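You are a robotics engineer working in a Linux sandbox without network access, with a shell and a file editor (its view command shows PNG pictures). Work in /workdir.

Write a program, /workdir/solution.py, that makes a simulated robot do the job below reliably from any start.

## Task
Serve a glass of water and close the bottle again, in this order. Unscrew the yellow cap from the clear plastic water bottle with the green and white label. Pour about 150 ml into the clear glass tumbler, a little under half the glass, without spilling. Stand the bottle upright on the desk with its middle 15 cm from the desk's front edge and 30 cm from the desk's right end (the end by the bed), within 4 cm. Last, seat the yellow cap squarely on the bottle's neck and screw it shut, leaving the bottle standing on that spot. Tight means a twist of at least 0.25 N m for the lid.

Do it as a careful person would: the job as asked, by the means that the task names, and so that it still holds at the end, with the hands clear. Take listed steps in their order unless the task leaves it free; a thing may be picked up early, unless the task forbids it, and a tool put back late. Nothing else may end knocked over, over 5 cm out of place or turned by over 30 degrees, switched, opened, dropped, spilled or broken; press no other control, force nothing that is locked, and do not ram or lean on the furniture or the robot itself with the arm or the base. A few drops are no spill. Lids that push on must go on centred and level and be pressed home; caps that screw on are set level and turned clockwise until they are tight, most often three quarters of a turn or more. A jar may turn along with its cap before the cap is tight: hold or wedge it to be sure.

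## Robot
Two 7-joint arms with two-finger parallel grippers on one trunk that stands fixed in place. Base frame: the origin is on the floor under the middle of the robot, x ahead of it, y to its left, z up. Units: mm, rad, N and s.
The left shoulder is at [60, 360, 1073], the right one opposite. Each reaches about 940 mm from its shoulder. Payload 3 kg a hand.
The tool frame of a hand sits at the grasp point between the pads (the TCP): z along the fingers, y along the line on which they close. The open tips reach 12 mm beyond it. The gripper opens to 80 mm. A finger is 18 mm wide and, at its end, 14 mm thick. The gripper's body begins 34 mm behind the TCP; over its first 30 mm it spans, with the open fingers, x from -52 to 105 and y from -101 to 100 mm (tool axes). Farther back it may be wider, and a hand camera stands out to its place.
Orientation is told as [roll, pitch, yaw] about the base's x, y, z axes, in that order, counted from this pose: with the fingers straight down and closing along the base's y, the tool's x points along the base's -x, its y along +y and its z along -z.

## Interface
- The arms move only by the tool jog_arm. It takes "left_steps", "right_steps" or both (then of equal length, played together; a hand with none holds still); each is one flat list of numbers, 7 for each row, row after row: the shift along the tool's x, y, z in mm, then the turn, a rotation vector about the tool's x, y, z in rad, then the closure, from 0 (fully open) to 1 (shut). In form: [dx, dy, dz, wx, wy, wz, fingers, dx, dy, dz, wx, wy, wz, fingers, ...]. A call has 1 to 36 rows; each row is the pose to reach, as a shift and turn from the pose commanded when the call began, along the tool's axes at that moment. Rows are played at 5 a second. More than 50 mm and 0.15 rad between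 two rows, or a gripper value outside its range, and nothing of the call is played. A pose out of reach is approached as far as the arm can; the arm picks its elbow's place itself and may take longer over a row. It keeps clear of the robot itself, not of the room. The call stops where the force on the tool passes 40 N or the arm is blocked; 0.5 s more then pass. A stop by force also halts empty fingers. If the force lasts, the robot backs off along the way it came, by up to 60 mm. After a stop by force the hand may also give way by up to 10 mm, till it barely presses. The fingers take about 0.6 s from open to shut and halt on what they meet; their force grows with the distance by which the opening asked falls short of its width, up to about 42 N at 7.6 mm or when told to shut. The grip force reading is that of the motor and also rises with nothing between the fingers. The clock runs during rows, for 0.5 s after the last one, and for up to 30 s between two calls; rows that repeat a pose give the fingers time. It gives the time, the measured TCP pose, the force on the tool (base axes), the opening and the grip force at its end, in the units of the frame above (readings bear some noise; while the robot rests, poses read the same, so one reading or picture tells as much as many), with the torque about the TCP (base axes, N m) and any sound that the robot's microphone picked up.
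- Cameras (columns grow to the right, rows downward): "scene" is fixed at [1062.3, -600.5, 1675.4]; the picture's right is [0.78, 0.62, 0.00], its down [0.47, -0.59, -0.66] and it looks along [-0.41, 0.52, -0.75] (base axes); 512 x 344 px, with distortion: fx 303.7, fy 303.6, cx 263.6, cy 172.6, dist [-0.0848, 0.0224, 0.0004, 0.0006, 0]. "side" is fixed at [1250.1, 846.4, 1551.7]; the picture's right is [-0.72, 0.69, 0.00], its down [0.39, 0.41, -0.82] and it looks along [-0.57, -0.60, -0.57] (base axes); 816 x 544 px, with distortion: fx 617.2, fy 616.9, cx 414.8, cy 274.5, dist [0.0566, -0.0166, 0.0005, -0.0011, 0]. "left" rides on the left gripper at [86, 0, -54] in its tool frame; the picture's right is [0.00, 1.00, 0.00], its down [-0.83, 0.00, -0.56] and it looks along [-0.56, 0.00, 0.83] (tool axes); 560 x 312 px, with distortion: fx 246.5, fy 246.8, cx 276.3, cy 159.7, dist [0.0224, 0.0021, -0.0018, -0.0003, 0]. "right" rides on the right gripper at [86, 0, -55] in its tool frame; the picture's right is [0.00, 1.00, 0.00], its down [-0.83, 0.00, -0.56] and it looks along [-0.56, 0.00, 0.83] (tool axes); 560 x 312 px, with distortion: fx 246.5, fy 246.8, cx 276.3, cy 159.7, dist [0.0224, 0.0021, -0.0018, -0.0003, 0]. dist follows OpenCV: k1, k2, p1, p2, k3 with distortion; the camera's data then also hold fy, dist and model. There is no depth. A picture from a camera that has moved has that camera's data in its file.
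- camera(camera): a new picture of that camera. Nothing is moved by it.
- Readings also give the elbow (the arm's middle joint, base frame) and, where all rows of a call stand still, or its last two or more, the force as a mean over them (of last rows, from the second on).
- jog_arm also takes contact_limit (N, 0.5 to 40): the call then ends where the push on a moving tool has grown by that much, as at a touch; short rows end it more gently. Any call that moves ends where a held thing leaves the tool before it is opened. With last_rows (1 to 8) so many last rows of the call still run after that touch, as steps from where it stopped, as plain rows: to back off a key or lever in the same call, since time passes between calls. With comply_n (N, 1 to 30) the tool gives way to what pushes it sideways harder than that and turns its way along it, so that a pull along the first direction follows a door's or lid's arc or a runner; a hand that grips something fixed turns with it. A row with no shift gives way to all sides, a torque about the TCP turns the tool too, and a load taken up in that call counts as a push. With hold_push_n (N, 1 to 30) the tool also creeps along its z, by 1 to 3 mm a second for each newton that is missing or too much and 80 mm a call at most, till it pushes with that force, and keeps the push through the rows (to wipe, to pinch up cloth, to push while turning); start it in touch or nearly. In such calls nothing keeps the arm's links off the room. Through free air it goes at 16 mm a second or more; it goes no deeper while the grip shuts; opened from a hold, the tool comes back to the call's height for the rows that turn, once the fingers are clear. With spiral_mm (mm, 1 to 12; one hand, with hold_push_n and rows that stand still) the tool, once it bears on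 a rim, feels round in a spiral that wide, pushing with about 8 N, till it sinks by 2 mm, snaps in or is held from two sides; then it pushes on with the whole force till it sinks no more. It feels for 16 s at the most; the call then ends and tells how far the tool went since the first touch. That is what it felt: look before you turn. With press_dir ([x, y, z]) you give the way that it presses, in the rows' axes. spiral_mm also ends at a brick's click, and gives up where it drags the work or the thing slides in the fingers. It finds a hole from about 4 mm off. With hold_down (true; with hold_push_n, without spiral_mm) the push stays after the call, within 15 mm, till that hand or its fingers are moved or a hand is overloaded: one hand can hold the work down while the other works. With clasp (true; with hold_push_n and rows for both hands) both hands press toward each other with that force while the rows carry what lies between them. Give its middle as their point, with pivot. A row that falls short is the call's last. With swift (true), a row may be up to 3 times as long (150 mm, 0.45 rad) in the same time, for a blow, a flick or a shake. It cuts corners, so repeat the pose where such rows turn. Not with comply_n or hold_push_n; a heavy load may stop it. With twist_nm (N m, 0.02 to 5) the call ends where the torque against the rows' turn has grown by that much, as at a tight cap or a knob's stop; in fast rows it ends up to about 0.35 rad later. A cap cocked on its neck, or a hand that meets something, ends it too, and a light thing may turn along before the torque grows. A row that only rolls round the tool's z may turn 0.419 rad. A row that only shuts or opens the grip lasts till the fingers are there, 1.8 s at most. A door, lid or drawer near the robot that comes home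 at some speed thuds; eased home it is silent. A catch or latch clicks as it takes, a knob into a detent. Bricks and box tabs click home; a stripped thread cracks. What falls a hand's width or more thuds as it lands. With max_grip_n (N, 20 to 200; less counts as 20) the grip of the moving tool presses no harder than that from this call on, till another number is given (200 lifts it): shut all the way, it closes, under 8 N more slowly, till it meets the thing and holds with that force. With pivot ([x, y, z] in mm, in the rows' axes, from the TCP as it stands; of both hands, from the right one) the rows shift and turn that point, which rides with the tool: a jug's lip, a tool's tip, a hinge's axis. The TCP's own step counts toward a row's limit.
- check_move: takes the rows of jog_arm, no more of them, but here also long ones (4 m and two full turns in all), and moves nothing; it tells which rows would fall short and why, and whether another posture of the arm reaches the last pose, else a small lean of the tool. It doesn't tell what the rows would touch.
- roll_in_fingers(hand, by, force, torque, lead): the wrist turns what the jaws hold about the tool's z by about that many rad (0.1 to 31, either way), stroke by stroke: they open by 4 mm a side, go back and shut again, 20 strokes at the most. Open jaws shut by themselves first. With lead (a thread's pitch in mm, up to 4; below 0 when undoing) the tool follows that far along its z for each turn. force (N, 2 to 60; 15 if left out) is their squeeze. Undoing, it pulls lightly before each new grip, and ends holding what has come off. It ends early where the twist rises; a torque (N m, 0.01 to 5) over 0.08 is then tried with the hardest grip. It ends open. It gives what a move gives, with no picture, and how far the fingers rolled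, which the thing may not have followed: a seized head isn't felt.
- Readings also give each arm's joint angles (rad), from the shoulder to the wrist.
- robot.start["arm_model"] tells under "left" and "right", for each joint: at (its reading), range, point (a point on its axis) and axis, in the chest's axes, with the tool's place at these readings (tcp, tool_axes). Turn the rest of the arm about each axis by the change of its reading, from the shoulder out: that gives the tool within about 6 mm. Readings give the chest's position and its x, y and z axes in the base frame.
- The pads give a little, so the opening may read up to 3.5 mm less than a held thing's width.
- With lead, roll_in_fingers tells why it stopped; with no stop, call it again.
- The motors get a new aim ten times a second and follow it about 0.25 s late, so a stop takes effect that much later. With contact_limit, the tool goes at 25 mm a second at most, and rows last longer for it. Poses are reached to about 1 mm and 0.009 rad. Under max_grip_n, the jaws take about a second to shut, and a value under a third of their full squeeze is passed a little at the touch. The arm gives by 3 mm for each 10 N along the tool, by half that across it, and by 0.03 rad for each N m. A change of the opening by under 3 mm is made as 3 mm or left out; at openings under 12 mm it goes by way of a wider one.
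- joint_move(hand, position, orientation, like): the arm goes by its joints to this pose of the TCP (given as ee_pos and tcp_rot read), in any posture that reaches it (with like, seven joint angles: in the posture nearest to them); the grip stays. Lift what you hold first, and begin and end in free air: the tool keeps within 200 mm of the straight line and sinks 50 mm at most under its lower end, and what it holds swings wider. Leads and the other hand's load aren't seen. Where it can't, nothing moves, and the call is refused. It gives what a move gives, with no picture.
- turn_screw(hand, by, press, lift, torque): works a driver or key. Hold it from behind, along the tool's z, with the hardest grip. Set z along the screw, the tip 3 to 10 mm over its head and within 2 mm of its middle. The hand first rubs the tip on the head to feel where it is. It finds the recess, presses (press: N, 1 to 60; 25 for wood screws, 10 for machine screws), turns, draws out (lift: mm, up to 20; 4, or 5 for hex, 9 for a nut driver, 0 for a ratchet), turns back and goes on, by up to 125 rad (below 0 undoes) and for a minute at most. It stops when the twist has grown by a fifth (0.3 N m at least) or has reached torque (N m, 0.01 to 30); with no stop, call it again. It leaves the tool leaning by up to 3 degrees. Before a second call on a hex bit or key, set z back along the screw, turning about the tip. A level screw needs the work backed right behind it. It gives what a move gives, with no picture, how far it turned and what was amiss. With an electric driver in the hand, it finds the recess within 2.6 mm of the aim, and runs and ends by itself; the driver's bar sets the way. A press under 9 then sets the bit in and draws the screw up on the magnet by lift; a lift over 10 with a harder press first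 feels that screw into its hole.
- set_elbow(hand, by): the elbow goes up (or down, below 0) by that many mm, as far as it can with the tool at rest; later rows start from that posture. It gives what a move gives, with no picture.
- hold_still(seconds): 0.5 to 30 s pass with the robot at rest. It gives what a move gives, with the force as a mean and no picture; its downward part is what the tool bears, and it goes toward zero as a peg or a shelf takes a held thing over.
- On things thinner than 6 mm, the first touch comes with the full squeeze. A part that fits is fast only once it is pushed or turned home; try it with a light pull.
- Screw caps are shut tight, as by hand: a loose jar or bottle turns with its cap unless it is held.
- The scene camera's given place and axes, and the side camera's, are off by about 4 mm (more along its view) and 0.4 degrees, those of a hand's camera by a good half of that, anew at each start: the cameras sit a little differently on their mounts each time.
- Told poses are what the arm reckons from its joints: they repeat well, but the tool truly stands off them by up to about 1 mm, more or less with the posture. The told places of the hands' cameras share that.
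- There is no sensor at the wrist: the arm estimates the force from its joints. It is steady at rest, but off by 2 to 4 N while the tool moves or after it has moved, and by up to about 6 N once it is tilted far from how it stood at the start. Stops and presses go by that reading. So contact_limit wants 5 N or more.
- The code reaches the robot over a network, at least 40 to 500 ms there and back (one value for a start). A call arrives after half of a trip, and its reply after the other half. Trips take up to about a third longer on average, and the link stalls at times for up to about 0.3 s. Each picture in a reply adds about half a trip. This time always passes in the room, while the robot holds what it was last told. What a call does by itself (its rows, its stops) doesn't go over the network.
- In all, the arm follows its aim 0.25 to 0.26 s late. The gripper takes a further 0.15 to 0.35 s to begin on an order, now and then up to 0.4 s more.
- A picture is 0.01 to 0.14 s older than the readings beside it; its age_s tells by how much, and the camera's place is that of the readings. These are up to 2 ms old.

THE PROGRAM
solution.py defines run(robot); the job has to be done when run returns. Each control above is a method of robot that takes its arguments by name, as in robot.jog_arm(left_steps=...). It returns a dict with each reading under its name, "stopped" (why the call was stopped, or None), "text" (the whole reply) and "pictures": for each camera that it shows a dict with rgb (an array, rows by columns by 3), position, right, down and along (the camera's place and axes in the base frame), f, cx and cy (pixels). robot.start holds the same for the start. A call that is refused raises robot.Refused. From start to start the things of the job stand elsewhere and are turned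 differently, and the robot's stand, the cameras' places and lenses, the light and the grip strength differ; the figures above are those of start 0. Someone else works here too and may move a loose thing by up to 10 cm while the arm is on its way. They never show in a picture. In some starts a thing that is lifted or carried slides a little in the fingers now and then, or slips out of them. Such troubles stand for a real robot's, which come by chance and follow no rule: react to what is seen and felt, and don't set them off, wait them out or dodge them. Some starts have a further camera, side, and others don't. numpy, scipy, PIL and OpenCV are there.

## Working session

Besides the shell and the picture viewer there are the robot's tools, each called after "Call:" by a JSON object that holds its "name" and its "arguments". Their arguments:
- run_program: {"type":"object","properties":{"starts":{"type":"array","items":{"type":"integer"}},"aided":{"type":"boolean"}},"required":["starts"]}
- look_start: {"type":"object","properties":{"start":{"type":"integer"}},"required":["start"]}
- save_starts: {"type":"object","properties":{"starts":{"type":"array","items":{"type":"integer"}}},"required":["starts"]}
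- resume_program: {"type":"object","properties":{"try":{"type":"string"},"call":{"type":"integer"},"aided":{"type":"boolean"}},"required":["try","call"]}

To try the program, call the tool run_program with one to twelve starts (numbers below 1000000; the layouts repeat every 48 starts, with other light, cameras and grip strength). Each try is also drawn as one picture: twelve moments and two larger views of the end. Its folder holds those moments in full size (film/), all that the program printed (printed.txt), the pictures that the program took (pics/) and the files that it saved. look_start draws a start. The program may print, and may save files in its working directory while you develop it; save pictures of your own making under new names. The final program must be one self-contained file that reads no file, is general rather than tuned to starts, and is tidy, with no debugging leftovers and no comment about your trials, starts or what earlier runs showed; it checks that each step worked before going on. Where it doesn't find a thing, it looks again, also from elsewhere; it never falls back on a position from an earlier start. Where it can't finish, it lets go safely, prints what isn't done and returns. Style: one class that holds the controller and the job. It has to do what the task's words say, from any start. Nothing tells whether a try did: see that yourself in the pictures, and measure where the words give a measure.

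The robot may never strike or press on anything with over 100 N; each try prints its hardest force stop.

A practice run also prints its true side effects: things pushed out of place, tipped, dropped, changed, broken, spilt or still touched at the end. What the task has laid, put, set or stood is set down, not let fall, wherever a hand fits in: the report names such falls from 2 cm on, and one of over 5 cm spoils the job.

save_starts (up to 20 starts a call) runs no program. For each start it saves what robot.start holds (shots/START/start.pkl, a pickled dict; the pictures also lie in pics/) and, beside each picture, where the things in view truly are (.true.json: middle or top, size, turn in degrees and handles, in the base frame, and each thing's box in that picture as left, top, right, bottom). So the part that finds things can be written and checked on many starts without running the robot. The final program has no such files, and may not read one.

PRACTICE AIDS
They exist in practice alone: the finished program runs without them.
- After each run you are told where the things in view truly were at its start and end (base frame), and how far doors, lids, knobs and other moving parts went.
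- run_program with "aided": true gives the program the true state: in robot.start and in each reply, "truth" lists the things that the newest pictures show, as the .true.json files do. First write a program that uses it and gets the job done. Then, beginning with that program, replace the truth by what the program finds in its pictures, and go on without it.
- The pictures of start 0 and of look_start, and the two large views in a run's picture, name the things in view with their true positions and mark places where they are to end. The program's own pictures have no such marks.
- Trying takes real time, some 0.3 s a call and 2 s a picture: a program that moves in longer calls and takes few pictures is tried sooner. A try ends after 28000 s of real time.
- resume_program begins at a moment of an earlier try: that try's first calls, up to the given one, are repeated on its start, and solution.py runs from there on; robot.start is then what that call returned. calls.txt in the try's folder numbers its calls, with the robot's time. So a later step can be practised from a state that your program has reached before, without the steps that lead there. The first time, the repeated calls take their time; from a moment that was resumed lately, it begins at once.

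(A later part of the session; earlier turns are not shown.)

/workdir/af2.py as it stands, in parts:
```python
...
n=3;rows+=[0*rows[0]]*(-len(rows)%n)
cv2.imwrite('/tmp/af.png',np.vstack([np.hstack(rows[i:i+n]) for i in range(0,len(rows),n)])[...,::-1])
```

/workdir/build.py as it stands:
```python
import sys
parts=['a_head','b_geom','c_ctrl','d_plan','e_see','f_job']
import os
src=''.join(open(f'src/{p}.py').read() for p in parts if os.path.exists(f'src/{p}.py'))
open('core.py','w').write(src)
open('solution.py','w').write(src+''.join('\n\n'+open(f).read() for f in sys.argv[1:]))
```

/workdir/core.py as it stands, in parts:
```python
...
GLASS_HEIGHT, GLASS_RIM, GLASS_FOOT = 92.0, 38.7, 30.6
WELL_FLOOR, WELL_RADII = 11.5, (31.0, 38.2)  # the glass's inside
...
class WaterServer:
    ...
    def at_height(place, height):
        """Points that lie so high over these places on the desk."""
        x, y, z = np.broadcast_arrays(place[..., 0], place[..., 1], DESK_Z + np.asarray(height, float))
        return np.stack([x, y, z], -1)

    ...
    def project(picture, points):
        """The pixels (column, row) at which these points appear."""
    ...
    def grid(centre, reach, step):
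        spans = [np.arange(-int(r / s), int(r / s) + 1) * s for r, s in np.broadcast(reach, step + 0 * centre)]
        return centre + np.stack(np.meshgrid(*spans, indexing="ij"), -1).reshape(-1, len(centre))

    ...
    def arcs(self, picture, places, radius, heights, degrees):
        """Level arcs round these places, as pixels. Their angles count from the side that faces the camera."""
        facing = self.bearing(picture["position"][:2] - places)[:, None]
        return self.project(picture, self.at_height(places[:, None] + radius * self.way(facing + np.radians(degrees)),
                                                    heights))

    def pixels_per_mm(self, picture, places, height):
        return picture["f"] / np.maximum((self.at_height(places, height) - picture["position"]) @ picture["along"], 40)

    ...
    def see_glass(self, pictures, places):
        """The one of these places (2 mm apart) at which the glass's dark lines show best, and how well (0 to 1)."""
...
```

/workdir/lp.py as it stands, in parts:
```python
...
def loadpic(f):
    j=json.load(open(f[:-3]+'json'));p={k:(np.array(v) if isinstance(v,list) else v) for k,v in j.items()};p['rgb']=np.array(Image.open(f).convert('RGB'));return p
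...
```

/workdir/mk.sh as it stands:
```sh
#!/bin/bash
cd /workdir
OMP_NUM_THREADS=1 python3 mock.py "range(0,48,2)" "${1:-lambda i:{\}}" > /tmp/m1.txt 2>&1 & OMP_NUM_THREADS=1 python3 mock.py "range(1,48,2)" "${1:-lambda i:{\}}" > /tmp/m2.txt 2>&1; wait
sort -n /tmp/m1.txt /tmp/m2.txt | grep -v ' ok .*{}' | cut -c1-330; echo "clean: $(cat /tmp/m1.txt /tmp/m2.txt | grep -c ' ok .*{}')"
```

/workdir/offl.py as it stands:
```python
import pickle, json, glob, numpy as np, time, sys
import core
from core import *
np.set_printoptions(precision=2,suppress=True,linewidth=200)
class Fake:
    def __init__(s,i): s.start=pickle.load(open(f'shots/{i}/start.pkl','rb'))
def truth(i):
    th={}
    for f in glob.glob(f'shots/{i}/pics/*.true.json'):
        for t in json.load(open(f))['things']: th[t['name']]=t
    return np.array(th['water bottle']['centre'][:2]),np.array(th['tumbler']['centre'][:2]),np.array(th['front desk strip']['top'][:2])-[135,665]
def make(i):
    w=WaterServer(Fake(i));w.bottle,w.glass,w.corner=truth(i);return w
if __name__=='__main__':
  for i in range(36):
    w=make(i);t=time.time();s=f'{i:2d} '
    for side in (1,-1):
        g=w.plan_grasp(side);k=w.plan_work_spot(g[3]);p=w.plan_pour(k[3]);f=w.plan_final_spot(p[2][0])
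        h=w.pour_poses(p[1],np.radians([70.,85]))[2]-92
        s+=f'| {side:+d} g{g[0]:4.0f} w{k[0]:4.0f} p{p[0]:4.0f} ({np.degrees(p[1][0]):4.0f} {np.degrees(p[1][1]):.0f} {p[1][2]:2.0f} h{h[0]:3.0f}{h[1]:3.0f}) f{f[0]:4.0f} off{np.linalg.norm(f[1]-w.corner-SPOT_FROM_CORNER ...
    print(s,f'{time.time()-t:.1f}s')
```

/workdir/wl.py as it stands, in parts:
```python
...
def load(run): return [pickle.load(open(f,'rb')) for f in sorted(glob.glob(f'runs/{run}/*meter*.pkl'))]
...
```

Call:
{"name": "run_program", "arguments": {"starts": [134,142,140,133,104,96,97,98,99,106,115,138]}}

```text
start 134: the program ran to its end; ended at 357 s after 196 calls; force stops 0; side effects: none; picture: runs/026_start134/film.png
truly, at the start (base frame, mm): water bottle middle [840.0, 221.0, 886.0], turned 2.0 degrees; tumbler middle [694.0, -287.0, 826.0], turned 106.0 degrees; front desk strip top [755.0, 185.0, 780.0], turned -90.0 degrees; lid middle [840.0, 221.0, 990.0], turned 2.0 degrees
truly, at the end (base frame, mm): water bottle middle [765.0, -181.0, 886.0], turned -19.0 degrees; tumbler middle [694.0, -287.0, 826.0], turned 106.0 degrees; front desk strip top [755.0, 185.0, 780.0], turned -90.0 degrees; lid middle [765.0, -181.0, 990.0], turned -27.0 degrees
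truly, parts that move: lower blue folder cover turns from 0 (shut) to 178 (open) degrees: -0 at the start, -0 to -0 on the way, -0 at the end; left key slides from 0 (shut) to 3 (open) mm: -0 at the start, -0 to -0 on the way, -0 at the end; upper blue folder cover turns from 0 (shut) to 178 (open) degrees: -0 at the start, -0 to -0 on the way, -0 at the end; down key slides from 0 (shut) to 3 (open) mm: -0 at the start, -0 to -0 on the way, -0 at the end; right key slides from 0 (shut) to 3 (open) mm: -0 at the start, -0 to -0 on the way, -0 at the end; number pad zero key slides from 0 (shut) to 3 (open) mm: -0 at the start, -0 to -0 on the way, -0 at the end; number pad dot key slides from 0 (shut) to 3 (open) mm: -0 at the start, -0 to -0 on the way, -0 at the end; up key slides from 0 (shut) to 3 (open) mm: -0 at the start, -0 to -0 on the way, -0 at the end

start 142: the program ran to its end; ended at 361 s after 187 calls; force stops 0; side effects: none; picture: runs/026_start142/film.png
truly, at the start (base frame, mm): water bottle middle [825.0, 64.0, 886.0], turned 1.0 degrees; tumbler middle [919.0, -181.0, 826.0], turned 149.0 degrees; front desk strip top [805.0, 185.0, 780.0], turned -90.0 degrees; lid middle [825.0, 64.0, 990.0], turned 1.0 degrees
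truly, at the end (base frame, mm): water bottle middle [809.0, -172.0, 886.0], turned -17.0 degrees; tumbler middle [919.0, -181.0, 826.0], turned 149.0 degrees; front desk strip top [805.0, 185.0, 780.0], turned -90.0 degrees; lid middle [809.0, -172.0, 990.0], turned 120.0 degrees
truly, parts that move: lower blue folder cover turns from 0 (shut) to 178 (open) degrees: -0 at the start, -0 to -0 on the way, -0 at the end; upper blue folder cover turns from 0 (shut) to 178 (open) degrees: -0 at the start, -0 to -0 on the way, -0 at the end; yellow folder cover turns from 0 (shut) to 178 (open) degrees: -0 at the start, -0 to -0 on the way, -0 at the end; number pad zero key slides from 0 (shut) to 3 (open) mm: -0 at the start, -0 to -0 on the way, -0 at the end; right key slides from 0 (shut) to 3 (open) mm: -0 at the start, -0 to -0 on the way, -0 at the end; down key slides from 0 (shut) to 3 (open) mm: -0 at the start, -0 to -0 on the way, -0 at the end; number pad dot key slides from 0 (shut) to 3 (open) mm: -0 at the start, -0 to -0 on the way, -0 at the end; number pad enter key slides from 0 (shut) to 3 (open) mm: -0 at the start, -0 to -0 on the way, -0 at the end

start 140: the program ran to its end; ended at 284 s after 165 calls; force stops 0; side effects: none; picture: runs/026_start140/film.png
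truly, at the start (base frame, mm): water bottle middle [715.0, 403.0, 886.0], turned -85.0 degrees; tumbler middle [820.0, 321.0, 826.0], turned 26.0 degrees; front desk strip top [805.0, 185.0, 780.0], turned -90.0 degrees; lid middle [715.0, 403.0, 990.0], turned -85.0 degrees
truly, at the end (base frame, mm): water bottle middle [801.0, -170.0, 886.0], turned -116.0 degrees; tumbler middle [820.0, 321.0, 826.0], turned 26.0 degrees; front desk strip top [805.0, 185.0, 780.0], turned -90.0 degrees; lid middle [801.0, -170.0, 990.0], turned -136.0 degrees
truly, parts that move: socket one switch turns from -11 (shut) to 11 (open) degrees: -11 at the start, -11 to -11 on the way, -11 at the end; socket two switch turns from -11 (shut) to 11 (open) degrees: -11 at the start, -11 to -11 on the way, -11 at the end; lower blue folder cover turns from 0 (shut) to 178 (open) degrees: -0 at the start, -0 to -0 on the way, -0 at the end; upper blue folder cover turns from 0 (shut) to 178 (open) degrees: -0 at the start, -0 to -0 on the way, -0 at the end; yellow folder cover turns from 0 (shut) to 178 (open) degrees: -0 at the start, -0 to -0 on the way, -0 at the end

start 133: the program ran to its end; ended at 263 s after 158 calls; force stops 0; side effects: none; picture: runs/026_start133/film.png
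truly, at the start (base frame, mm): water bottle middle [827.0, 361.0, 886.0], turned 46.0 degrees; tumbler middle [697.0, 284.0, 826.0], turned -94.0 degrees; front desk strip top [755.0, 235.0, 780.0], turned -90.0 degrees; lid middle [827.0, 361.0, 990.0], turned 46.0 degrees
truly, at the end (base frame, mm): water bottle middle [776.0, -138.0, 886.0], turned 14.0 degrees; tumbler middle [697.0, 284.0, 826.0], turned -94.0 degrees; front desk strip top [755.0, 235.0, 780.0], turned -90.0 degrees; lid middle [776.0, -138.0, 990.0], turned 67.0 degrees
truly, parts that move: socket one switch turns from -11 (shut) to 11 (open) degrees: -11 at the start, -11 to -11 on the way, -11 at the end; socket two switch turns from -11 (shut) to 11 (open) degrees: -11 at the start, -11 to -11 on the way, -11 at the end; lower blue folder cover turns from 0 (shut) to 178 (open) degrees: -0 at the start, -0 to -0 on the way, -0 at the end; right key slides from 0 (shut) to 3 (open) mm: -0 at the start, -0 to -0 on the way, -0 at the end; down key slides from 0 (shut) to 3 (open) mm: -0 at the start, -0 to -0 on the way, -0 at the end; left key slides from 0 (shut) to 3 (open) mm: -0 at the start, -0 to -0 on the way, -0 at the end; right ctrl key slides from 0 (shut) to 3 (open) mm: -0 at the start, -0 to -0 on the way, -0 at the end; up key slides from 0 (shut) to 3 (open) mm: -0 at the start, -0 to -0 on the way, -0 at the end

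start 104: the program ran to its end; ended at 258 s after 143 calls; force stops 0; side effects: none; picture: runs/026_start104/film.png
truly, at the start (base frame, mm): water bottle middle [715.0, 103.0, 886.0], turned 150.0 degrees; tumbler middle [861.0, -8.0, 826.0], turned -75.0 degrees; front desk strip top [805.0, 135.0, 780.0], turned -90.0 degrees; lid middle [715.0, 103.0, 990.0], turned 150.0 degrees
truly, at the end (base frame, mm): water bottle middle [794.0, -208.0, 886.0], turned 130.0 degrees; tumbler middle [861.0, -8.0, 826.0], turned -75.0 degrees; front desk strip top [805.0, 135.0, 780.0], turned -90.0 degrees; lid middle [794.0, -208.0, 990.0], turned -139.0 degrees
truly, parts that move: lower blue folder cover turns from 0 (shut) to 178 (open) degrees: -0 at the start, -0 to -0 on the way, -0 at the end; upper blue folder cover turns from 0 (shut) to 178 (open) degrees: -0 at the start, -0 to -0 on the way, -0 at the end; number pad zero key slides from 0 (shut) to 3 (open) mm: -0 at the start, -0 to -0 on the way, -0 at the end; right key slides from 0 (shut) to 3 (open) mm: -0 at the start, -0 to -0 on the way, -0 at the end; number pad dot key slides from 0 (shut) to 3 (open) mm: -0 at the start, -0 to -0 on the way, -0 at the end; down key slides from 0 (shut) to 3 (open) mm: -0 at the start, -0 to -0 on the way, -0 at the end; number pad enter key slides from 0 (shut) to 3 (open) mm: -0 at the start, -0 to -0 on the way, -0 at the end; yellow folder cover turns from 0 (shut) to 178 (open) degrees: -0 at the start, -0 to -0 on the way, -0 at the end

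start 96: the program ran to its end; ended at 249 s after 153 calls; force stops 0; side effects: none; picture: runs/026_start96/film.png
truly, at the start (base frame, mm): water bottle middle [736.0, 247.0, 886.0], turned 19.0 degrees; tumbler middle [823.0, -245.0, 826.0], turned 112.0 degrees; front desk strip top [705.0, 135.0, 780.0], turned -90.0 degrees; lid middle [736.0, 247.0, 990.0], turned 18.0 degrees
truly, at the end (base frame, mm): water bottle middle [724.0, -237.0, 886.0], turned -23.0 degrees; tumbler middle [823.0, -245.0, 826.0], turned 112.0 degrees; front desk strip top [705.0, 135.0, 780.0], turned -90.0 degrees; lid middle [724.0, -237.0, 990.0], turned 75.0 degrees
truly, parts that move: lower blue folder cover turns from 0 (shut) to 178 (open) degrees: -0 at the start, -0 to -0 on the way, -0 at the end; upper blue folder cover turns from 0 (shut) to 178 (open) degrees: -0 at the start, -0 to -0 on the way, -0 at the end; yellow folder cover turns from 0 (shut) to 178 (open) degrees: -0 at the start, -0 to -0 on the way, -0 at the end; right ctrl key slides from 0 (shut) to 3 (open) mm: -0 at the start, -0 to -0 on the way, -0 at the end; left key slides from 0 (shut) to 3 (open) mm: -0 at the start, -0 to -0 on the way, -0 at the end; down key slides from 0 (shut) to 3 (open) mm: -0 at the start, -0 to -0 on the way, -0 at the end; right key slides from 0 (shut) to 3 (open) mm: -0 at the start, -0 to -0 on the way, -0 at the end; number pad zero key slides from 0 (shut) to 3 (open) mm: -0 at the start, -0 to -0 on the way, -0 at the end

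start 97: the program ran to its end; ended at 288 s after 175 calls; force stops 0; side effects: none; picture: runs/026_start97/film.png
truly, at the start (base frame, mm): water bottle middle [833.0, 457.0, 886.0], turned -2.0 degrees; tumbler middle [650.0, -120.0, 826.0], turned -91.0 degrees; front desk strip top [755.0, 185.0, 780.0], turned -90.0 degrees; lid middle [833.0, 457.0, 990.0], turned -2.0 degrees
truly, at the end (base frame, mm): water bottle middle [768.0, -173.0, 886.0], turned -49.0 degrees; tumbler middle [652.0, -116.0, 826.0], turned -98.0 degrees; front desk strip top [755.0, 185.0, 780.0], turned -90.0 degrees; lid middle [768.0, -173.0, 990.0], turned 23.0 degrees
truly, parts that move: lower blue folder cover turns from 0 (shut) to 178 (open) degrees: -0 at the start, -0 to -0 on the way, -0 at the end; upper blue folder cover turns from 0 (shut) to 178 (open) degrees: -0 at the start, -0 to -0 on the way, -0 at the end; socket one switch turns from -11 (shut) to 11 (open) degrees: -11 at the start, -11 to -11 on the way, -11 at the end; socket two switch turns from -11 (shut) to 11 (open) degrees: -11 at the start, -11 to -11 on the way, -11 at the end; socket three switch turns from -11 (shut) to 11 (open) degrees: -11 at the start, -11 to -11 on the way, -11 at the end; socket four switch turns from -11 (shut) to 11 (open) degrees: -11 at the start, -11 to -11 on the way, -11 at the end; number pad zero key slides from 0 (shut) to 3 (open) mm: -0 at the start, -0 to -0 on the way, -0 at the end; right key slides from 0 (shut) to 3 (open) mm: -0 at the start, -0 to -0 on the way, -0 at the end

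start 98: the program ran to its end; ended at 254 s after 143 calls; force stops 0; side effects: none; picture: runs/026_start98/film.png
truly, at the start (base frame, mm): water bottle middle [656.0, 274.0, 886.0], turned 113.0 degrees; tumbler middle [811.0, 20.0, 826.0], turned -140.0 degrees; front desk strip top [755.0, 185.0, 780.0], turned -90.0 degrees; lid middle [656.0, 274.0, 990.0], turned 113.0 degrees
truly, at the end (base frame, mm): water bottle middle [770.0, -175.0, 886.0], turned 100.0 degrees; tumbler middle [811.0, 20.0, 826.0], turned -140.0 degrees; front desk strip top [755.0, 185.0, 780.0], turned -90.0 degrees; lid middle [770.0, -175.0, 990.0], turned -13.0 degrees
truly, parts that move: lower blue folder cover turns from 0 (shut) to 178 (open) degrees: -0 at the start, -0 to -0 on the way, -0 at the end; upper blue folder cover turns from 0 (shut) to 178 (open) degrees: -0 at the start, -0 to -0 on the way, -0 at the end; yellow folder cover turns from 0 (shut) to 178 (open) degrees: -0 at the start, -0 to -0 on the way, -0 at the end; number pad zero key slides from 0 (shut) to 3 (open) mm: -0 at the start, -0 to -0 on the way, -0 at the end; number pad enter key slides from 0 (shut) to 3 (open) mm: -0 at the start, -0 to -0 on the way, -0 at the end; number pad one key slides from 0 (shut) to 3 (open) mm: -0 at the start, -0 to -0 on the way, -0 at the end; number pad four key slides from 0 (shut) to 3 (open) mm: -0 at the start, -0 to -0 on the way, -0 at the end

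start 99: the program ran to its end; ended at 268 s after 149 calls; force stops 0; side effects: none; picture: runs/026_start99/film.png
truly, at the start (base frame, mm): water bottle middle [664.0, 468.0, 886.0], turned -72.0 degrees; tumbler middle [865.0, -62.0, 826.0], turned -135.0 degrees; front desk strip top [755.0, 185.0, 780.0], turned -90.0 degrees; lid middle [664.0, 468.0, 990.0], turned -72.0 degrees
truly, at the end (base frame, mm): water bottle middle [769.0, -181.0, 886.0], turned -109.0 degrees; tumbler middle [865.0, -62.0, 826.0], turned -135.0 degrees; front desk strip top [755.0, 185.0, 780.0], turned -90.0 degrees; lid middle [769.0, -181.0, 990.0], turned -54.0 degrees
truly, parts that move: lower blue folder cover turns from 0 (shut) to 178 (open) degrees: -0 at the start, -0 to -0 on the way, -0 at the end; upper blue folder cover turns from 0 (shut) to 178 (open) degrees: -0 at the start, -0 to -0 on the way, -0 at the end; yellow folder cover turns from 0 (shut) to 178 (open) degrees: -0 at the start, -0 to -0 on the way, -0 at the end; number pad zero key slides from 0 (shut) to 3 (open) mm: -0 at the start, -0 to -0 on the way, -0 at the end; right key slides from 0 (shut) to 3 (open) mm: -0 at the start, -0 to -0 on the way, -0 at the end; number pad dot key slides from 0 (shut) to 3 (open) mm: -0 at the start, -0 to -0 on the way, -0 at the end; down key slides from 0 (shut) to 3 (open) mm: -0 at the start, -0 to -0 on the way, -0 at the end; number pad enter key slides from 0 (shut) to 3 (open) mm: -0 at the start, -0 to -0 on the way, -0 at the end

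start 106: the program ran to its end; ended at 235 s after 149 calls; force stops 0; side effects: none; picture: runs/026_start106/film.png
truly, at the start (base frame, mm): water bottle middle [833.0, 30.0, 886.0], turned 178.0 degrees; tumbler middle [727.0, -17.0, 826.0], turned 49.0 degrees; front desk strip top [755.0, 135.0, 780.0], turned -90.0 degrees; lid middle [833.0, 30.0, 990.0], turned 178.0 degrees
truly, at the end (base frame, mm): water bottle middle [761.0, -218.0, 886.0], turned 164.0 degrees; tumbler middle [727.0, -17.0, 826.0], turned 49.0 degrees; front desk strip top [755.0, 135.0, 780.0], turned -90.0 degrees; lid middle [761.0, -218.0, 990.0], turned -134.0 degrees
truly, parts that move: lower blue folder cover turns from 0 (shut) to 178 (open) degrees: -0 at the start, -0 to -0 on the way, -0 at the end; upper blue folder cover turns from 0 (shut) to 178 (open) degrees: -0 at the start, -0 to -0 on the way, -0 at the end; number pad zero key slides from 0 (shut) to 3 (open) mm: -0 at the start, -0 to -0 on the way, -0 at the end; right ctrl key slides from 0 (shut) to 3 (open) mm: -0 at the start, -0 to -0 on the way, -0 at the end; number pad enter key slides from 0 (shut) to 3 (open) mm: -0 at the start, -0 to -0 on the way, -0 at the end; yellow folder cover turns from 0 (shut) to 178 (open) degrees: -0 at the start, -0 to -0 on the way, -0 at the end

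start 115: the program ran to its end; ended at 225 s after 133 calls; force stops 0; side effects: none; picture: runs/026_start115/film.png
truly, at the start (base frame, mm): water bottle middle [646.0, 126.0, 886.0], turned -100.0 degrees; tumbler middle [779.0, 30.0, 826.0], turned 76.0 degrees; front desk strip top [755.0, 185.0, 780.0], turned -90.0 degrees; lid middle [646.0, 126.0, 990.0], turned -100.0 degrees
truly, at the end (base frame, mm): water bottle middle [767.0, -179.0, 886.0], turned -109.0 degrees; tumbler middle [779.0, 30.0, 826.0], turned 76.0 degrees; front desk strip top [755.0, 185.0, 780.0], turned -90.0 degrees; lid middle [767.0, -179.0, 990.0], turned -22.0 degrees
truly, parts that move: lower blue folder cover turns from 0 (shut) to 178 (open) degrees: -0 at the start, -0 to -0 on the way, -0 at the end; upper blue folder cover turns from 0 (shut) to 178 (open) degrees: -0 at the start, -0 to -0 on the way, -0 at the end; yellow folder cover turns from 0 (shut) to 178 (open) degrees: -0 at the start, -0 to -0 on the way, -0 at the end; number pad zero key slides from 0 (shut) to 3 (open) mm: -0 at the start, -0 to -0 on the way, -0 at the end; number pad enter key slides from 0 (shut) to 3 (open) mm: -0 at the start, -0 to -0 on the way, -0 at the end

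start 138: the program ran to its end; ended at 254 s after 153 calls; force stops 0; side effects: none; picture: runs/026_start138/film.png
truly, at the start (base frame, mm): water bottle middle [662.0, 298.0, 886.0], turned -98.0 degrees; tumbler middle [687.0, 91.0, 826.0], turned 155.0 degrees; front desk strip top [755.0, 235.0, 780.0], turned -90.0 degrees; lid middle [662.0, 298.0, 990.0], turned -98.0 degrees
truly, at the end (base frame, mm): water bottle middle [774.0, -140.0, 886.0], turned -115.0 degrees; tumbler middle [687.0, 91.0, 826.0], turned 155.0 degrees; front desk strip top [755.0, 235.0, 780.0], turned -90.0 degrees; lid middle [774.0, -140.0, 990.0], turned -83.0 degrees
truly, parts that move: lower blue folder cover turns from 0 (shut) to 178 (open) degrees: -0 at the start, -0 to -0 on the way, -0 at the end; upper blue folder cover turns from 0 (shut) to 178 (open) degrees: -0 at the start, -0 to -0 on the way, -0 at the end; yellow folder cover turns from 0 (shut) to 178 (open) degrees: -0 at the start, -0 to -0 on the way, -0 at the end; number pad zero key slides from 0 (shut) to 3 (open) mm: -0 at the start, -0 to -0 on the way, -0 at the end; right key slides from 0 (shut) to 3 (open) mm: -0 at the start, -0 to -0 on the way, -0 at the end; number pad dot key slides from 0 (shut) to 3 (open) mm: -0 at the start, -0 to -0 on the way, -0 at the end; number pad enter key slides from 0 (shut) to 3 (open) mm: -0 at the start, -0 to -0 on the way, -0 at the end; number pad one key slides from 0 (shut) to 3 (open) mm: -0 at the start, -0 to -0 on the way, -0 at the end
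```

```bash
cd /workdir && cat lp.py; ls runs/026_start97 runs/026_start97/pics | tr '\n' ' ' | cut -c1-2500; echo; head -c 1500 runs/026_start97/calls.txt; cat runs/026_start*/printed.txt | head
```

```text
import json,glob,sys,cv2,numpy as np
from offl import *
from PIL import Image
def loadpic(f):
    j=json.load(open(f[:-3]+'json'));p={k:(np.array(v) if isinstance(v,list) else v) for k,v in j.items()};p['rgb']=np.array(Image.open(f).convert('RGB'));return p
if __name__=='__main__':
    run=sys.argv[1];i=int(run.split('start')[1])%48;w=make(i);ims=[]
    print('true',w.bottle,w.glass,w.corner)
    for f in sorted(glob.glob(f'runs/{run}/pics/*_left.png'))[1:int(sys.argv[2])]:
        p=loadpic(f);step=np.array([2.,2,1.5])
        if p['along'][2]<-.5: r=w.see_cap(p,w.desk_places(3.),RING_BOTTOM,CAP_TOP);k='cap'
        else: r=w.see_label(p,w.grid(w.at_height(w.bottle,0),[120,120,3],step),step);k='label'
        print(f[-12:],k,r[0],round(r[1],2),'cam',p['position'])
        im=p['rgb'].copy();cv2.putText(im,f[-12:],(3,14),0,.5,(255,0,0),1);ims.append(im)
    ims=ims[:6];ims+=[0*ims[0]]*(-len(ims)%2)
    cv2.imwrite('/tmp/lp.png',np.vstack([np.hstack(ims[i:i+2]) for i in range(0,len(ims),2)])[...,::-1])
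runs/026_start97: calls.txt film film.png pics printed.txt solution.py  runs/026_start97/pics: 000_left.json 000_left.png 000_right.json 000_right.png 000_scene.json 000_scene.png 000_side.json 000_side.png 002_right.json 002_right.png 004_right.json 004_right.png 007_left.json 007_left.png 011_right.json 011_right.png 013_right.json 013_right.png 016_right.json 016_right.png 020_left.json 020_left.png 022_left.json 022_left.png 025_left.json 025_left.png 028_left.json 028_left.png 031_right.json 031_right.png 050_left.json 050_left.png 054_right.json 054_right.png 056_right.json 056_right.png 064_right.json 064_right.png 070_right.json 070_right.png 073_right.json 073_right.png 088_left.json 088_left.png 095_left.json 095_left.png 097_left.json 097_left.png 101_left.json 101_left.png 103_right.json 103_right.png 107_left.json 107_left.png 109_right.json 109_right.png 113_left.json 113_left.png 114_right.json 114_right.png 116_right.json 116_right.png 118_right.json 118_right.png 120_right.json 120_right.png 122_right.json 122_right.png 124_right.json 124_right.png 126_right.json 126_right.png 128_right.json 128_right.png 131_right.json 131_right.png 133_right.json 133_right.png 135_right.json 135_right.png 137_right.json 137_right.png 139_right.json 139_right.png 141_right.json 141_right.png 143_right.json 143_right.png 145_right.json 145_right.png 148_right.json 148_right.png 150_right.json 150_right.png 152_right.json 152_right.png 154_right.json 154_right.png 156_left.json 156_left.png 165_left.json 165_left.png 172_left.json 172_left.png 174_left.json 174_left.png 178_left.json 178_left.png 180_right.json 180_right.png 187_right.json 187_right.png 189_right.json 189_right.png 192_right.json 192_right.png 197_right.json 197_right.png 202_right.json 202_right.png 

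1 0.8 s jog_arm
2 0.9 s camera
3 3.9 s jog_arm
4 4.0 s camera
5 6.0 s jog_arm
6 6.1 s camera
7 8.4 s jog_arm
8 16.4 s jog_arm
9 16.5 s camera
10 20.9 s jog_arm
11 21.1 s camera
12 24.2 s jog_arm
13 24.3 s camera
14 28.2 s joint_move
15 30.2 s jog_arm
16 30.3 s camera
17 33.4 s jog_arm
18 33.5 s camera
19 35.2 s jog_arm
20 35.4 s camera
21 36.5 s jog_arm
22 38.8 s jog_arm
23 38.9 s camera
24 40.8 s jog_arm
25 40.9 s camera
26 42.2 s jog_arm
27 43.4 s jog_arm
28 44.6 s jog_arm
29 45.9 s jog_arm
30 47.1 s jog_arm
31 48.3 s jog_arm
32 49.5 s jog_arm
33 50.7 s jog_arm
34 51.9 s jog_arm
35 53.1 s jog_arm
36 54.3 s jog_arm
37 55.5 s jog_arm
38 56.8 s jog_arm
39 58.0 s jog_arm
40 59.2 s jog_arm
41 59.3 s camera
42 61.8 s jog_arm
43 65.0 s jog_arm
44 65.1 s camera
45 68.7 s jog_arm
46 68.8 s camera
47 70.3 s jog_arm
48 71.8 s jog_arm
49 96.1 s roll_in_fingers
50 97.4 s jog_arm
51 99.0 s jog_arm
52 99.1 s camera
53 104.0 s jog_arm
54 105.6 s jog_arm
55 106.8 s jog_arm
56 108.0 s jog_arm
57 108.1 s camera
58 114.4 s jog_arm
59 114.5 s camera
60 117.7 s jog_arm
61 119.1 s jog_arm
62 120.3 s jog_arm
63 121.5 s jog_arm
64 122.7 s jog_arm
65 123.9 s jog_arm
66 125.2 s jog_arm
67 126.4 s jog_arm
68 127.6 s jog_arm
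69 128.8 s jog_arm
70 130.0 s jog_arm
71 131.2 s jog_arm
72 131.3 s camera
73 134.0 s jog_arm
74 136.2 s jog_arm
75 137.4 s jog_arm
76 139.5 s jog_arm
77 140.3 s jog_arm
78 140.4 s camera
79 142.2 s jog_arm
80 142.3 s camera
81 143.5 s jog_arm
82 145.7 s jog_arm
83 145.8 s camera
8
```

View /workdir/runs/026_start97/film.png

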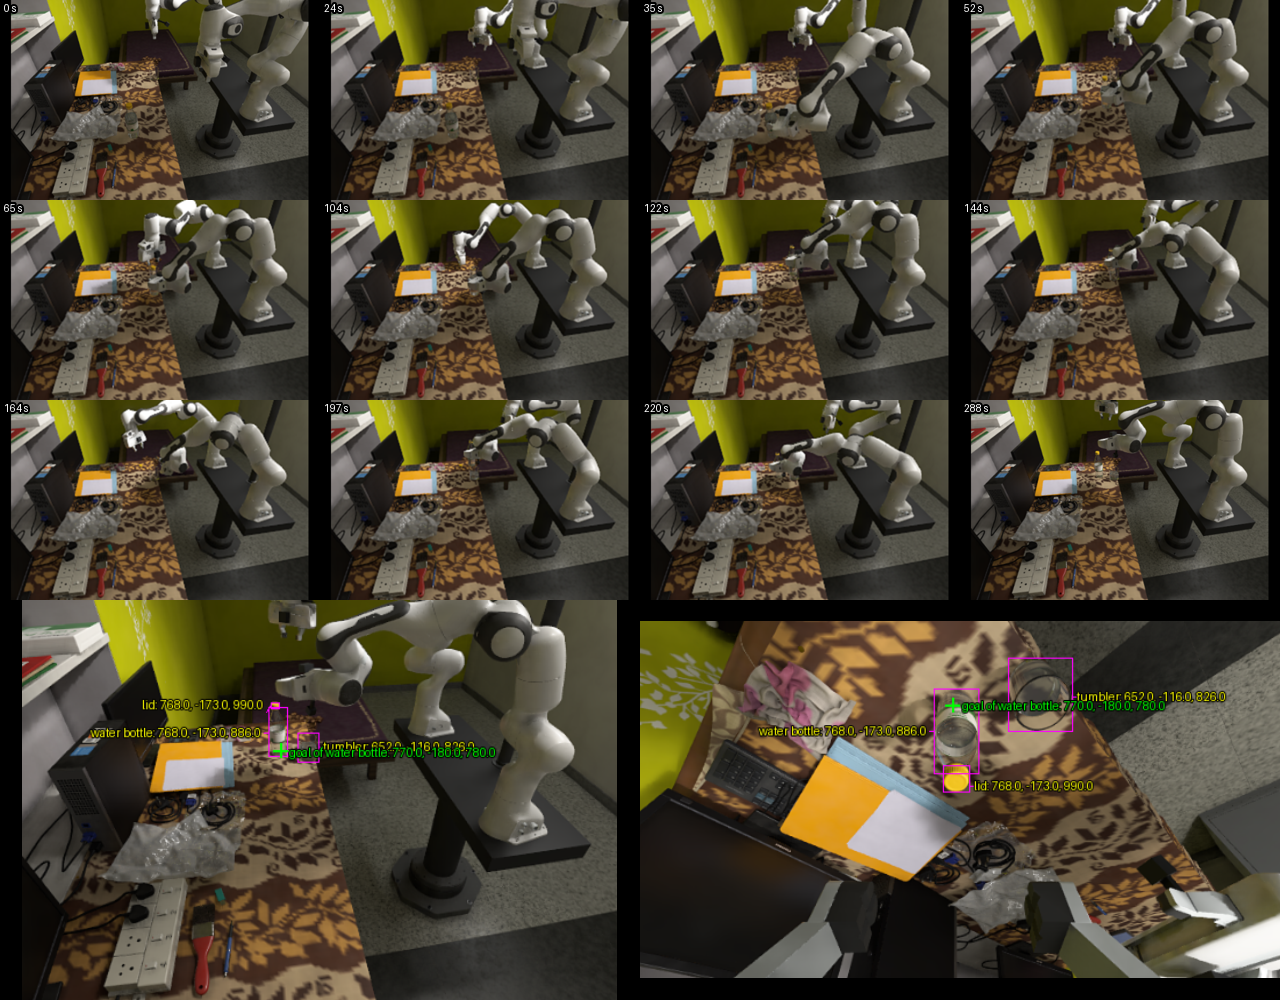

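```bash
cd /workdir && cat > g97.py <<'EOF'
from lp import *
run=sys.argv[1];i=int(run.split('start')[1])%48;w=make(i);g=w.glass.copy()
for f in sorted(glob.glob(f'runs/{run}/pics/*_right.png')):
    p=loadpic(f);v=p['position']-w.at_height(g,92);u=w.project(p,w.at_height(g,60))
    if 20<u[0]<540 and 20<u[1]<300:
        r=w.see_glass([p],w.grid(g,12,2.));print(f[-13:-4],np.round(r[0]-g,1),round(r[1],2),np.round(p['position']))
ims=[]
for n in eval(sys.argv[2]):
    f=glob.glob(f'runs/{run}/pics/{n:03d}_*.png')[0];p=loadpic(f);im=p['rgb'].copy();print(n,np.round(p['position']),np.round(p['along'],2))
    cv2.putText(im,f[-13:],(3,14),0,.5,(255,0,0),1);ims.append(im)
ims+=[0*ims[0]]*(-len(ims)%2)
cv2.imwrite('/tmp/lp.png',np.vstack([np.hstack(ims[i:i+2]) for i in range(0,len(ims),2)])[...,::-1])
EOF
python3 g97.py 026_start97 "[73,88,95,97,101,103,107,109]" | awk 'NR<14 || NR>28'
```

```text
000_right [-2.6 -0.6] 0.66 [ 563.  -76. 1206.]
002_right [-1.1 -1.6] 0.68 [ 564. -121. 1216.]
011_right [ 4.1 -0.9] 0.5 [ 769. -240. 1066.]
013_right [ 0.3 -2.7] 0.9 [ 535. -239. 1066.]
016_right [ 0.  -2.7] 0.89 [ 532. -241. 1066.]
031_right [ 0.  -2.7] 0.89 [ 532. -240. 1066.]
064_right [-0.9  3.9] 0.57 [ 717.  166. 1081.]
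073_right [-2.7 -1.5] 0.67 [ 318. -123. 1192.]
103_right [7.1 5.6] 0.26 [ 853. -207. 1138.]
109_right [4.9 4.3] 0.47 [ 830. -302. 1109.]
114_right [5.6 5. ] 0.72 [ 826. -297. 1019.]
116_right [5.7 5. ] 0.74 [ 826. -297. 1019.]
118_right [5.6 5.1] 0.73 [ 826. -297. 1019.]
152_right [5.4 5.4] 0.77 [ 826. -297. 1019.]
154_right [5.4 5.4] 0.74 [ 826. -297. 1019.]
202_right [0.7 1.4] 0.59 [ 619. -323. 1263.]
73 [ 318. -123. 1192.] [ 0.73  0.   -0.68]
88 [ 624. -168.  951.] [ 0.47 -0.76  0.44]
95 [ 595. -122.  835.] [ 0.47 -0.77  0.44]
97 [ 616. -156.  836.] [ 0.47 -0.76  0.44]
101 [ 625. -168.  835.] [ 0.47 -0.76  0.44]
103 [ 853. -207. 1138.] [-0.59  0.25 -0.77]
107 [ 624. -168.  950.] [ 0.48 -0.76  0.44]
109 [ 830. -302. 1109.] [-0.51  0.52 -0.69]
```

View /tmp/lp.png

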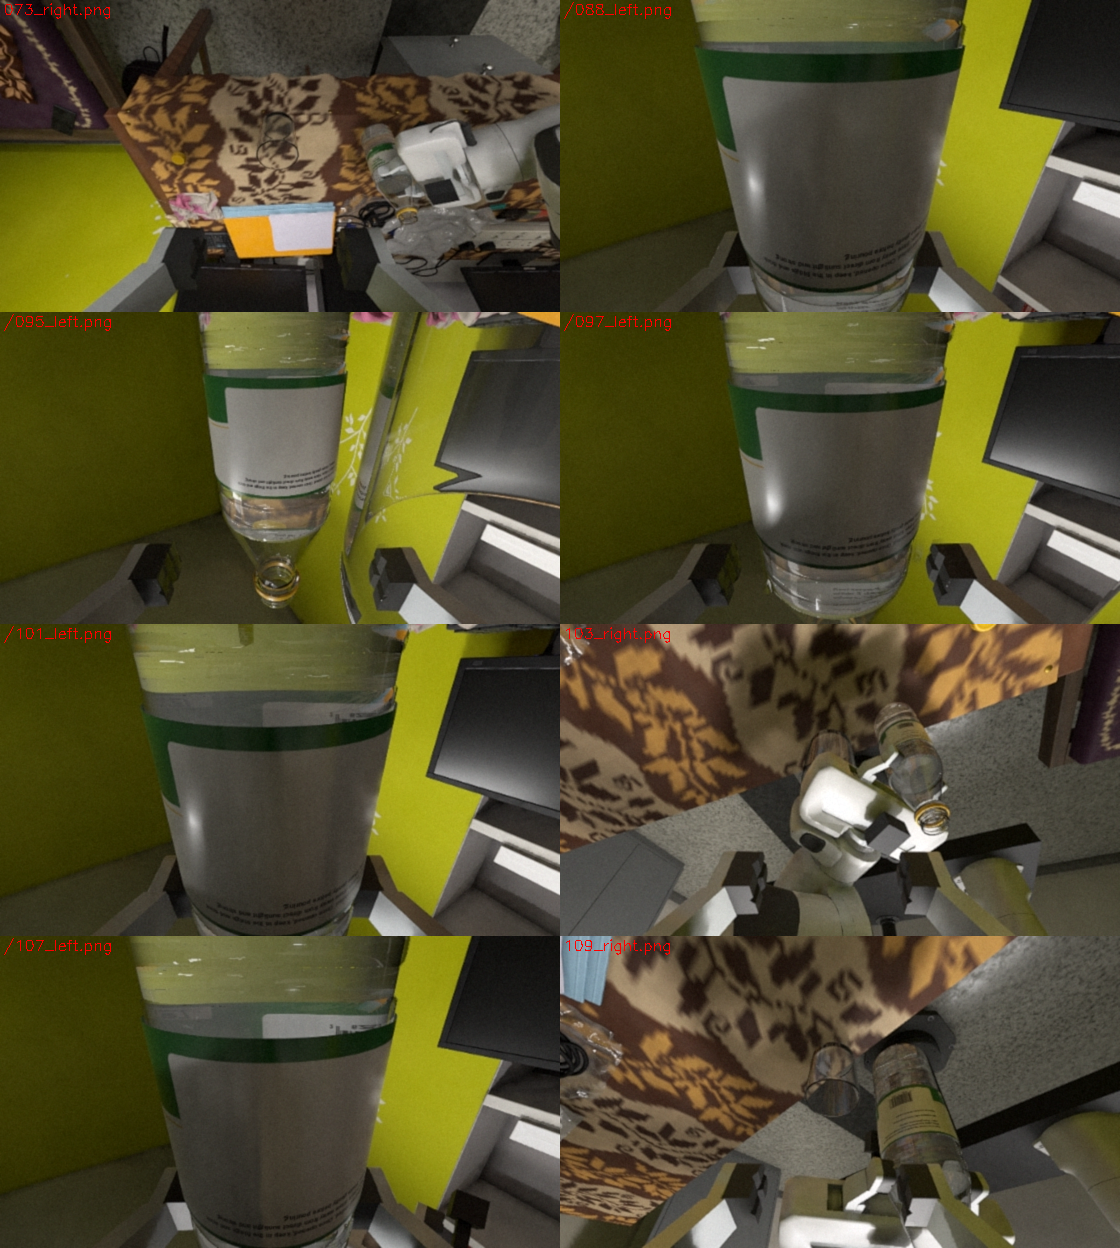

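```bash
cd /workdir && cp -r src src_bak_v2 && sed -n 50,99p mock.py | cut -c1-240
```

```text
    def fingers(m,h,c):
        p,A=m.pose(h);want=80*(1-c)
        if not m.bheld and abs(A[2,2])<.3 and p[2]<950: m.bh=h
        if h==m.bh:
            if m.limp and c>.9: return
            m.limp=False
            near=np.linalg.norm(np.cross(p-m.foot,m.axes[:,2]))<14
            if want<60 and (m.bheld or near): m.bheld=m.bheld or (A.T@(m.foot-p),A.T@m.axes);m.open[h]=58.;return
            if m.bheld: m.bheld=None;m.note('drop',780-m.foot[2]);m.foot[2]=780;m.axes=np.eye(3)
        if not(h==LEFT and not m.capon and False):
            near=np.linalg.norm(p-m.cappos())<15 and h==RIGHT
            if want<32 and near:
                if not m.capon: m.cheld=m.cheld or (A.T@(m.cap-p),A.T@m.capaxes)
                m.open[h]=30.7;return
            if h==RIGHT and m.cheld:
                m.cheld=None;m.note('capdrop',786.5-m.cap[2]);m.cap[2]=786.5
                if abs(m.capaxes[2,2])>.6: m.capaxes=np.diag([1.,1,1] if m.capaxes[2,2]>0 else [1.,-1,-1])
        m.open[h]=want
    def jog_arm(m,left_steps=None,right_steps=None,contact_limit=None,**k):
        h=LEFT if left_steps else RIGHT;rows=np.array(left_steps or right_steps).reshape(-1,7);assert len(rows)<=36
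        p0,A0=m.cmd[h];P=p0+rows[:,:3]@A0.T;AA=A0@Rotation.from_rotvec(rows[:,3:6]).as_matrix();pp,pa=p0,A0;stop=None
        for p,A in zip(P,AA):
            if np.linalg.norm(p-pp)>50.01 or Rotation.from_matrix(A@pa.T).magnitude()>.1501: raise Refused('row too long')
            pp,pa=p,A
        for n,(p,A,c) in enumerate(zip(P,AA,rows[:,6])):
            q,miss=m.w.follow(h,m.q[h],(p-m.off[h])[None,None],A[None,None]);m.q[h]=q[0,0];m.note(h[0]+'miss',-miss[0,0]);m.cmd[h]=(p,A);m.step(h);m.fingers(h,c);m.flow(.2)
            if contact_limit and (h==m.bh and m.bheld and m.foot[2]<779.5 or h==RIGHT and (p[2]<792.5 or m.cheld and np.linalg.norm(m.cap[:2]-m.foot[:2])<20 and m.cap[2]<993.5)): stop='the force on the tool changed by as much as was asked';
            stop=m.event(h)
            if 'block' in m.events and m.calls>=m.events['block'] and n>=len(P)//2 and len(P)>5: m.events.pop('block');stop='the arm is blocked';m.notes.append(f'blocked {h} in '+'<'.join(f.name for f in traceback.extract_stack()[::-1][2:7]
            if stop: break
        m.flow(.9);return m.reply(stop)
    def event(m,h):
        e=m.events
        if h==RIGHT and m.cheld and 'cap' in e:
            e['cap'][0]-=1
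            if e['cap'][0]<0:
                _,d,flip=e.pop('cap');m.cheld=None;m.cap=np.append(m.cap[:2]+d,786.5);m.capaxes=np.diag([1.,flip,flip]);m.open[h]=5.;m.notes.append(f'cap fell at {m.cap[:2].round()}');return 'the held thing left the tool'
        if h==m.bh and m.bheld and 'bottle' in e and m.foot[2]>790 and m.axes[2,2]>.99:
            e['bottle']-=1
            if e['bottle']<0: e.pop('bottle');m.bheld=None;m.foot[2]=780;m.open[h]=51.;m.limp=True;m.notes.append('bottle fell')
        if h==m.bh and m.bheld and 'glass' in e:
            e['glass'][0]-=1
            if e['glass'][0]<0:
                d=e.pop('glass')[1];g=m.w.glass+d
                if np.linalg.norm(g-m.foot[:2])>150 and 45<g[0]-m.w.corner[0]<240 and np.linalg.norm(g-m.w.corner-SPOT_FROM_CORNER)>100: m.w.glass=g;m.notes.append('glass moved')
    def joint_move(m,hand,position,orientation,like=None):
        A=Rotation.from_euler('xyz',orientation).as_matrix()@FINGERS_DOWN;p=np.array(position)
        q,miss=m.w.follow(hand,np.array(like),np.repeat((p-m.off[hand])[None,None],4,1),np.repeat(A[None,None],4,1));m.note('swingmiss',-miss[0,-1])
        q0=m.q[hand]
        for s in np.linspace(0,1,12): m.q[hand]=q0+s*(q[0,-1]-q0);m.step(hand)
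```

```bash
cd /workdir && cat > wl2.py <<'EOF'
from lp import *
rows=[]
for run in sorted(glob.glob(sys.argv[1])):
    i=int(run.split('start')[1])%48;w=make(i);g=w.glass.copy()
    best=None
    for hand in ('right','left'):
        F=sorted(glob.glob(f'{run}/pics/*_{hand}.png'));P=[np.array(json.load(open(f[:-3]+'json'))['position']) for f in F]
        for k in range(5,len(F)):
            if all(np.linalg.norm(P[k]-P[k-j])<1 for j in range(1,6)) and (best is None or F[k][-13:]>best[-13:] or True): best=F[k]
    p=loadpic(best)
    u,v=w.project(p,w.at_height(g,50)).astype(int);k=w.pixels_per_mm(p,g,50)
    a,b=int(58*k),int(72*k);S=150/a
    im=np.pad(p['rgb'],((100,100),(100,100),(0,0)))[v+100-b:v+100+b,u+100-a:u+100+a]
    im=cv2.resize(im,None,fx=S,fy=S,interpolation=cv2.INTER_CUBIC)
    im=(255*(im/255.)**0.7).astype(np.uint8)
    lev=55.5;rad=np.interp(lev,[WELL_FLOOR,GLASS_HEIGHT],WELL_RADII)
    for rr,ll,col in ((rad,lev,(255,0,0)),(GLASS_RIM,92,(0,255,0))):
      for q in w.arcs(p,g[None],rr,ll,np.arange(0,360,24))[0]: cv2.circle(im,tuple(np.round((q-[u-a,v-b]+.5)*S-.5).astype(int)),1,col,-1)
    im=cv2.resize(np.ascontiguousarray(im[::-1,::-1]),(300,372))
    cv2.putText(im,run[5:],(3,14),0,.5,(255,0,0),1);rows.append(im)
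n=4;rows+=[0*rows[0]]*(-len(rows)%n)
cv2.imwrite('/tmp/af.png',np.vstack([np.hstack(rows[i:i+n]) for i in range(0,len(rows),n)])[...,::-1])
EOF
python3 wl2.py 'runs/026_*'
```

```text
(no output)
```

View /tmp/af.png

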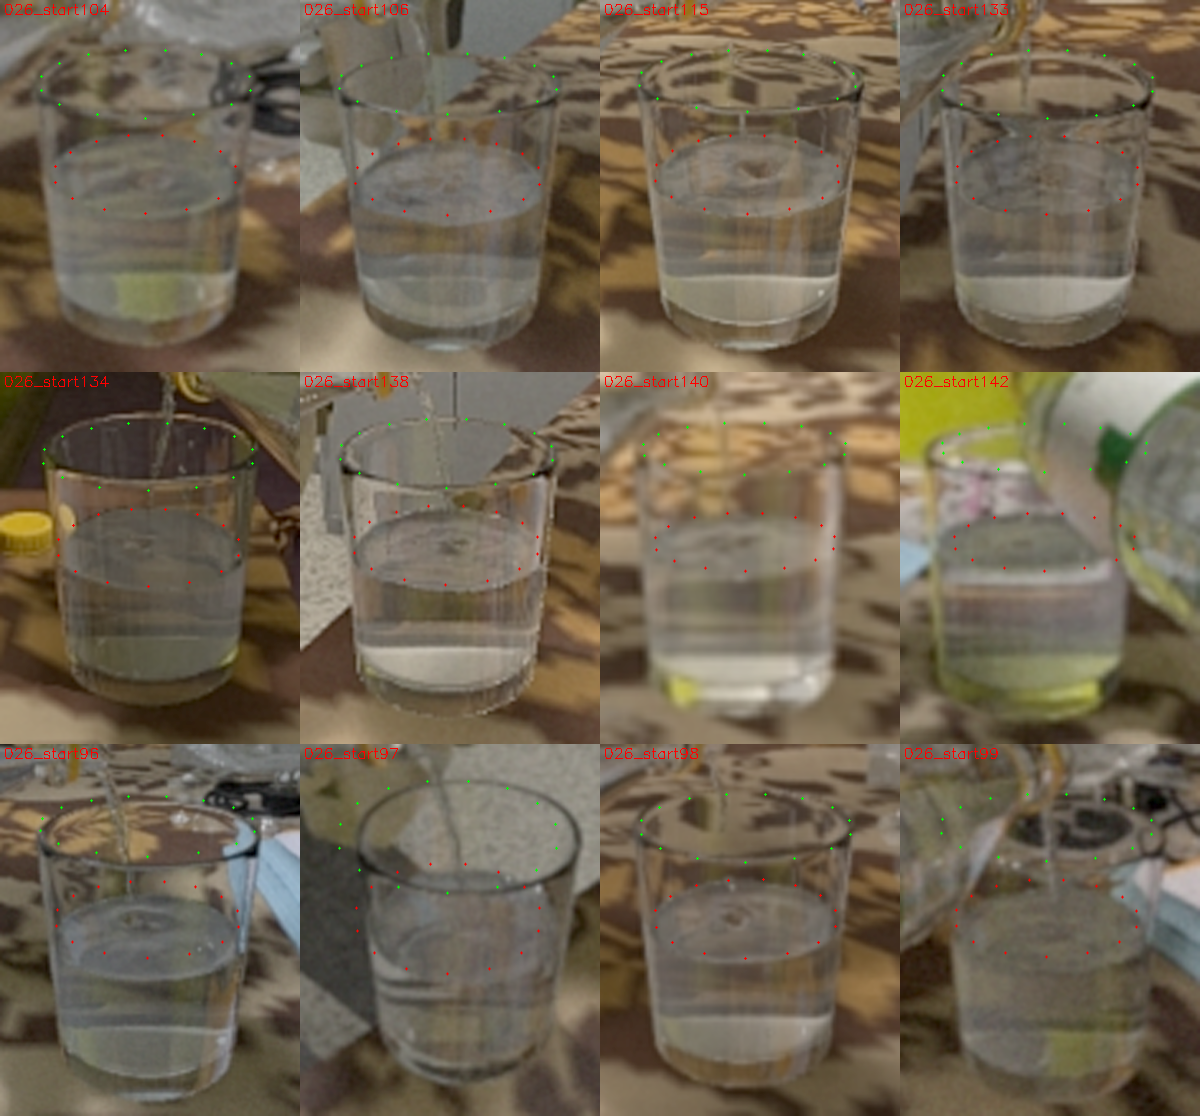

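```bash
cd /workdir && python3 - <<'EOF'
s=open('mock.py').read()
s=s.replace("""        if h==m.bh and m.bheld and 'glass' in e:
""","""        if h==m.bh and m.bheld and 'slide' in e and m.foot[2]>795 and m.axes[2,2]>.99:
            e['slide']-=1
            if e['slide']<0: e.pop('slide');m.bheld=(m.bheld[0]-7*m.bheld[1][:,2],m.bheld[1]);m.notes.append('slid')
        if h==m.bh and m.bheld and 'near' in e and m.foot[2]>795 and m.axes[2,2]>.99 and not m.capon and np.linalg.norm(m.foot[:2]-m.w.glass)<e['near'][0] and m.vol>=e['near'][1]:
            e.pop('near');m.bheld=(m.bheld[0]-7*m.bheld[1][:,2],m.bheld[1]);m.notes.append('slid')
        if h==m.bh and m.bheld and 'glass' in e:
""",1)
open('mock.py','w').write(s)
EOF
python3 build.py; echo BEFORE; ./mk.sh "lambda i:dict(near=[125,0])" | grep -E "glass|FAIL|clean"; ./mk.sh "lambda i:dict(near=[125,100])" | grep -E "glass|FAIL|clean"; ./mk.sh "lambda i:dict(bottle=10+(i*7)%70)" | grep -E "glass|FAIL|clean"
```

```text
BEFORE
1 ok t=294 calls=172 cpu=4 vol=145 off=3 {'lglass': (-18, 'jog<close_in')} slid 
clean: 45
1 ok t=287 calls=167 cpu=4 vol=146 off=3 {'lglass': (-18, 'jog<close_in')} slid 
clean: 45
42 FAIL t=135 calls=82 cpu=2 vol=0 off=275 {'lbottle': (-60, 'jog<regrip'), 'bedge': (-23, 'jog<walk'), 'off': (-275, ''), 'vol': (-150, '')} bottle fell Trouble: the bottle does not stand before the left hand. Trouble: the bottle is not to be seen. Trouble: the bottle is not to be seen. Not done: unscrewing the cap, pouring the
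clean: 39
```

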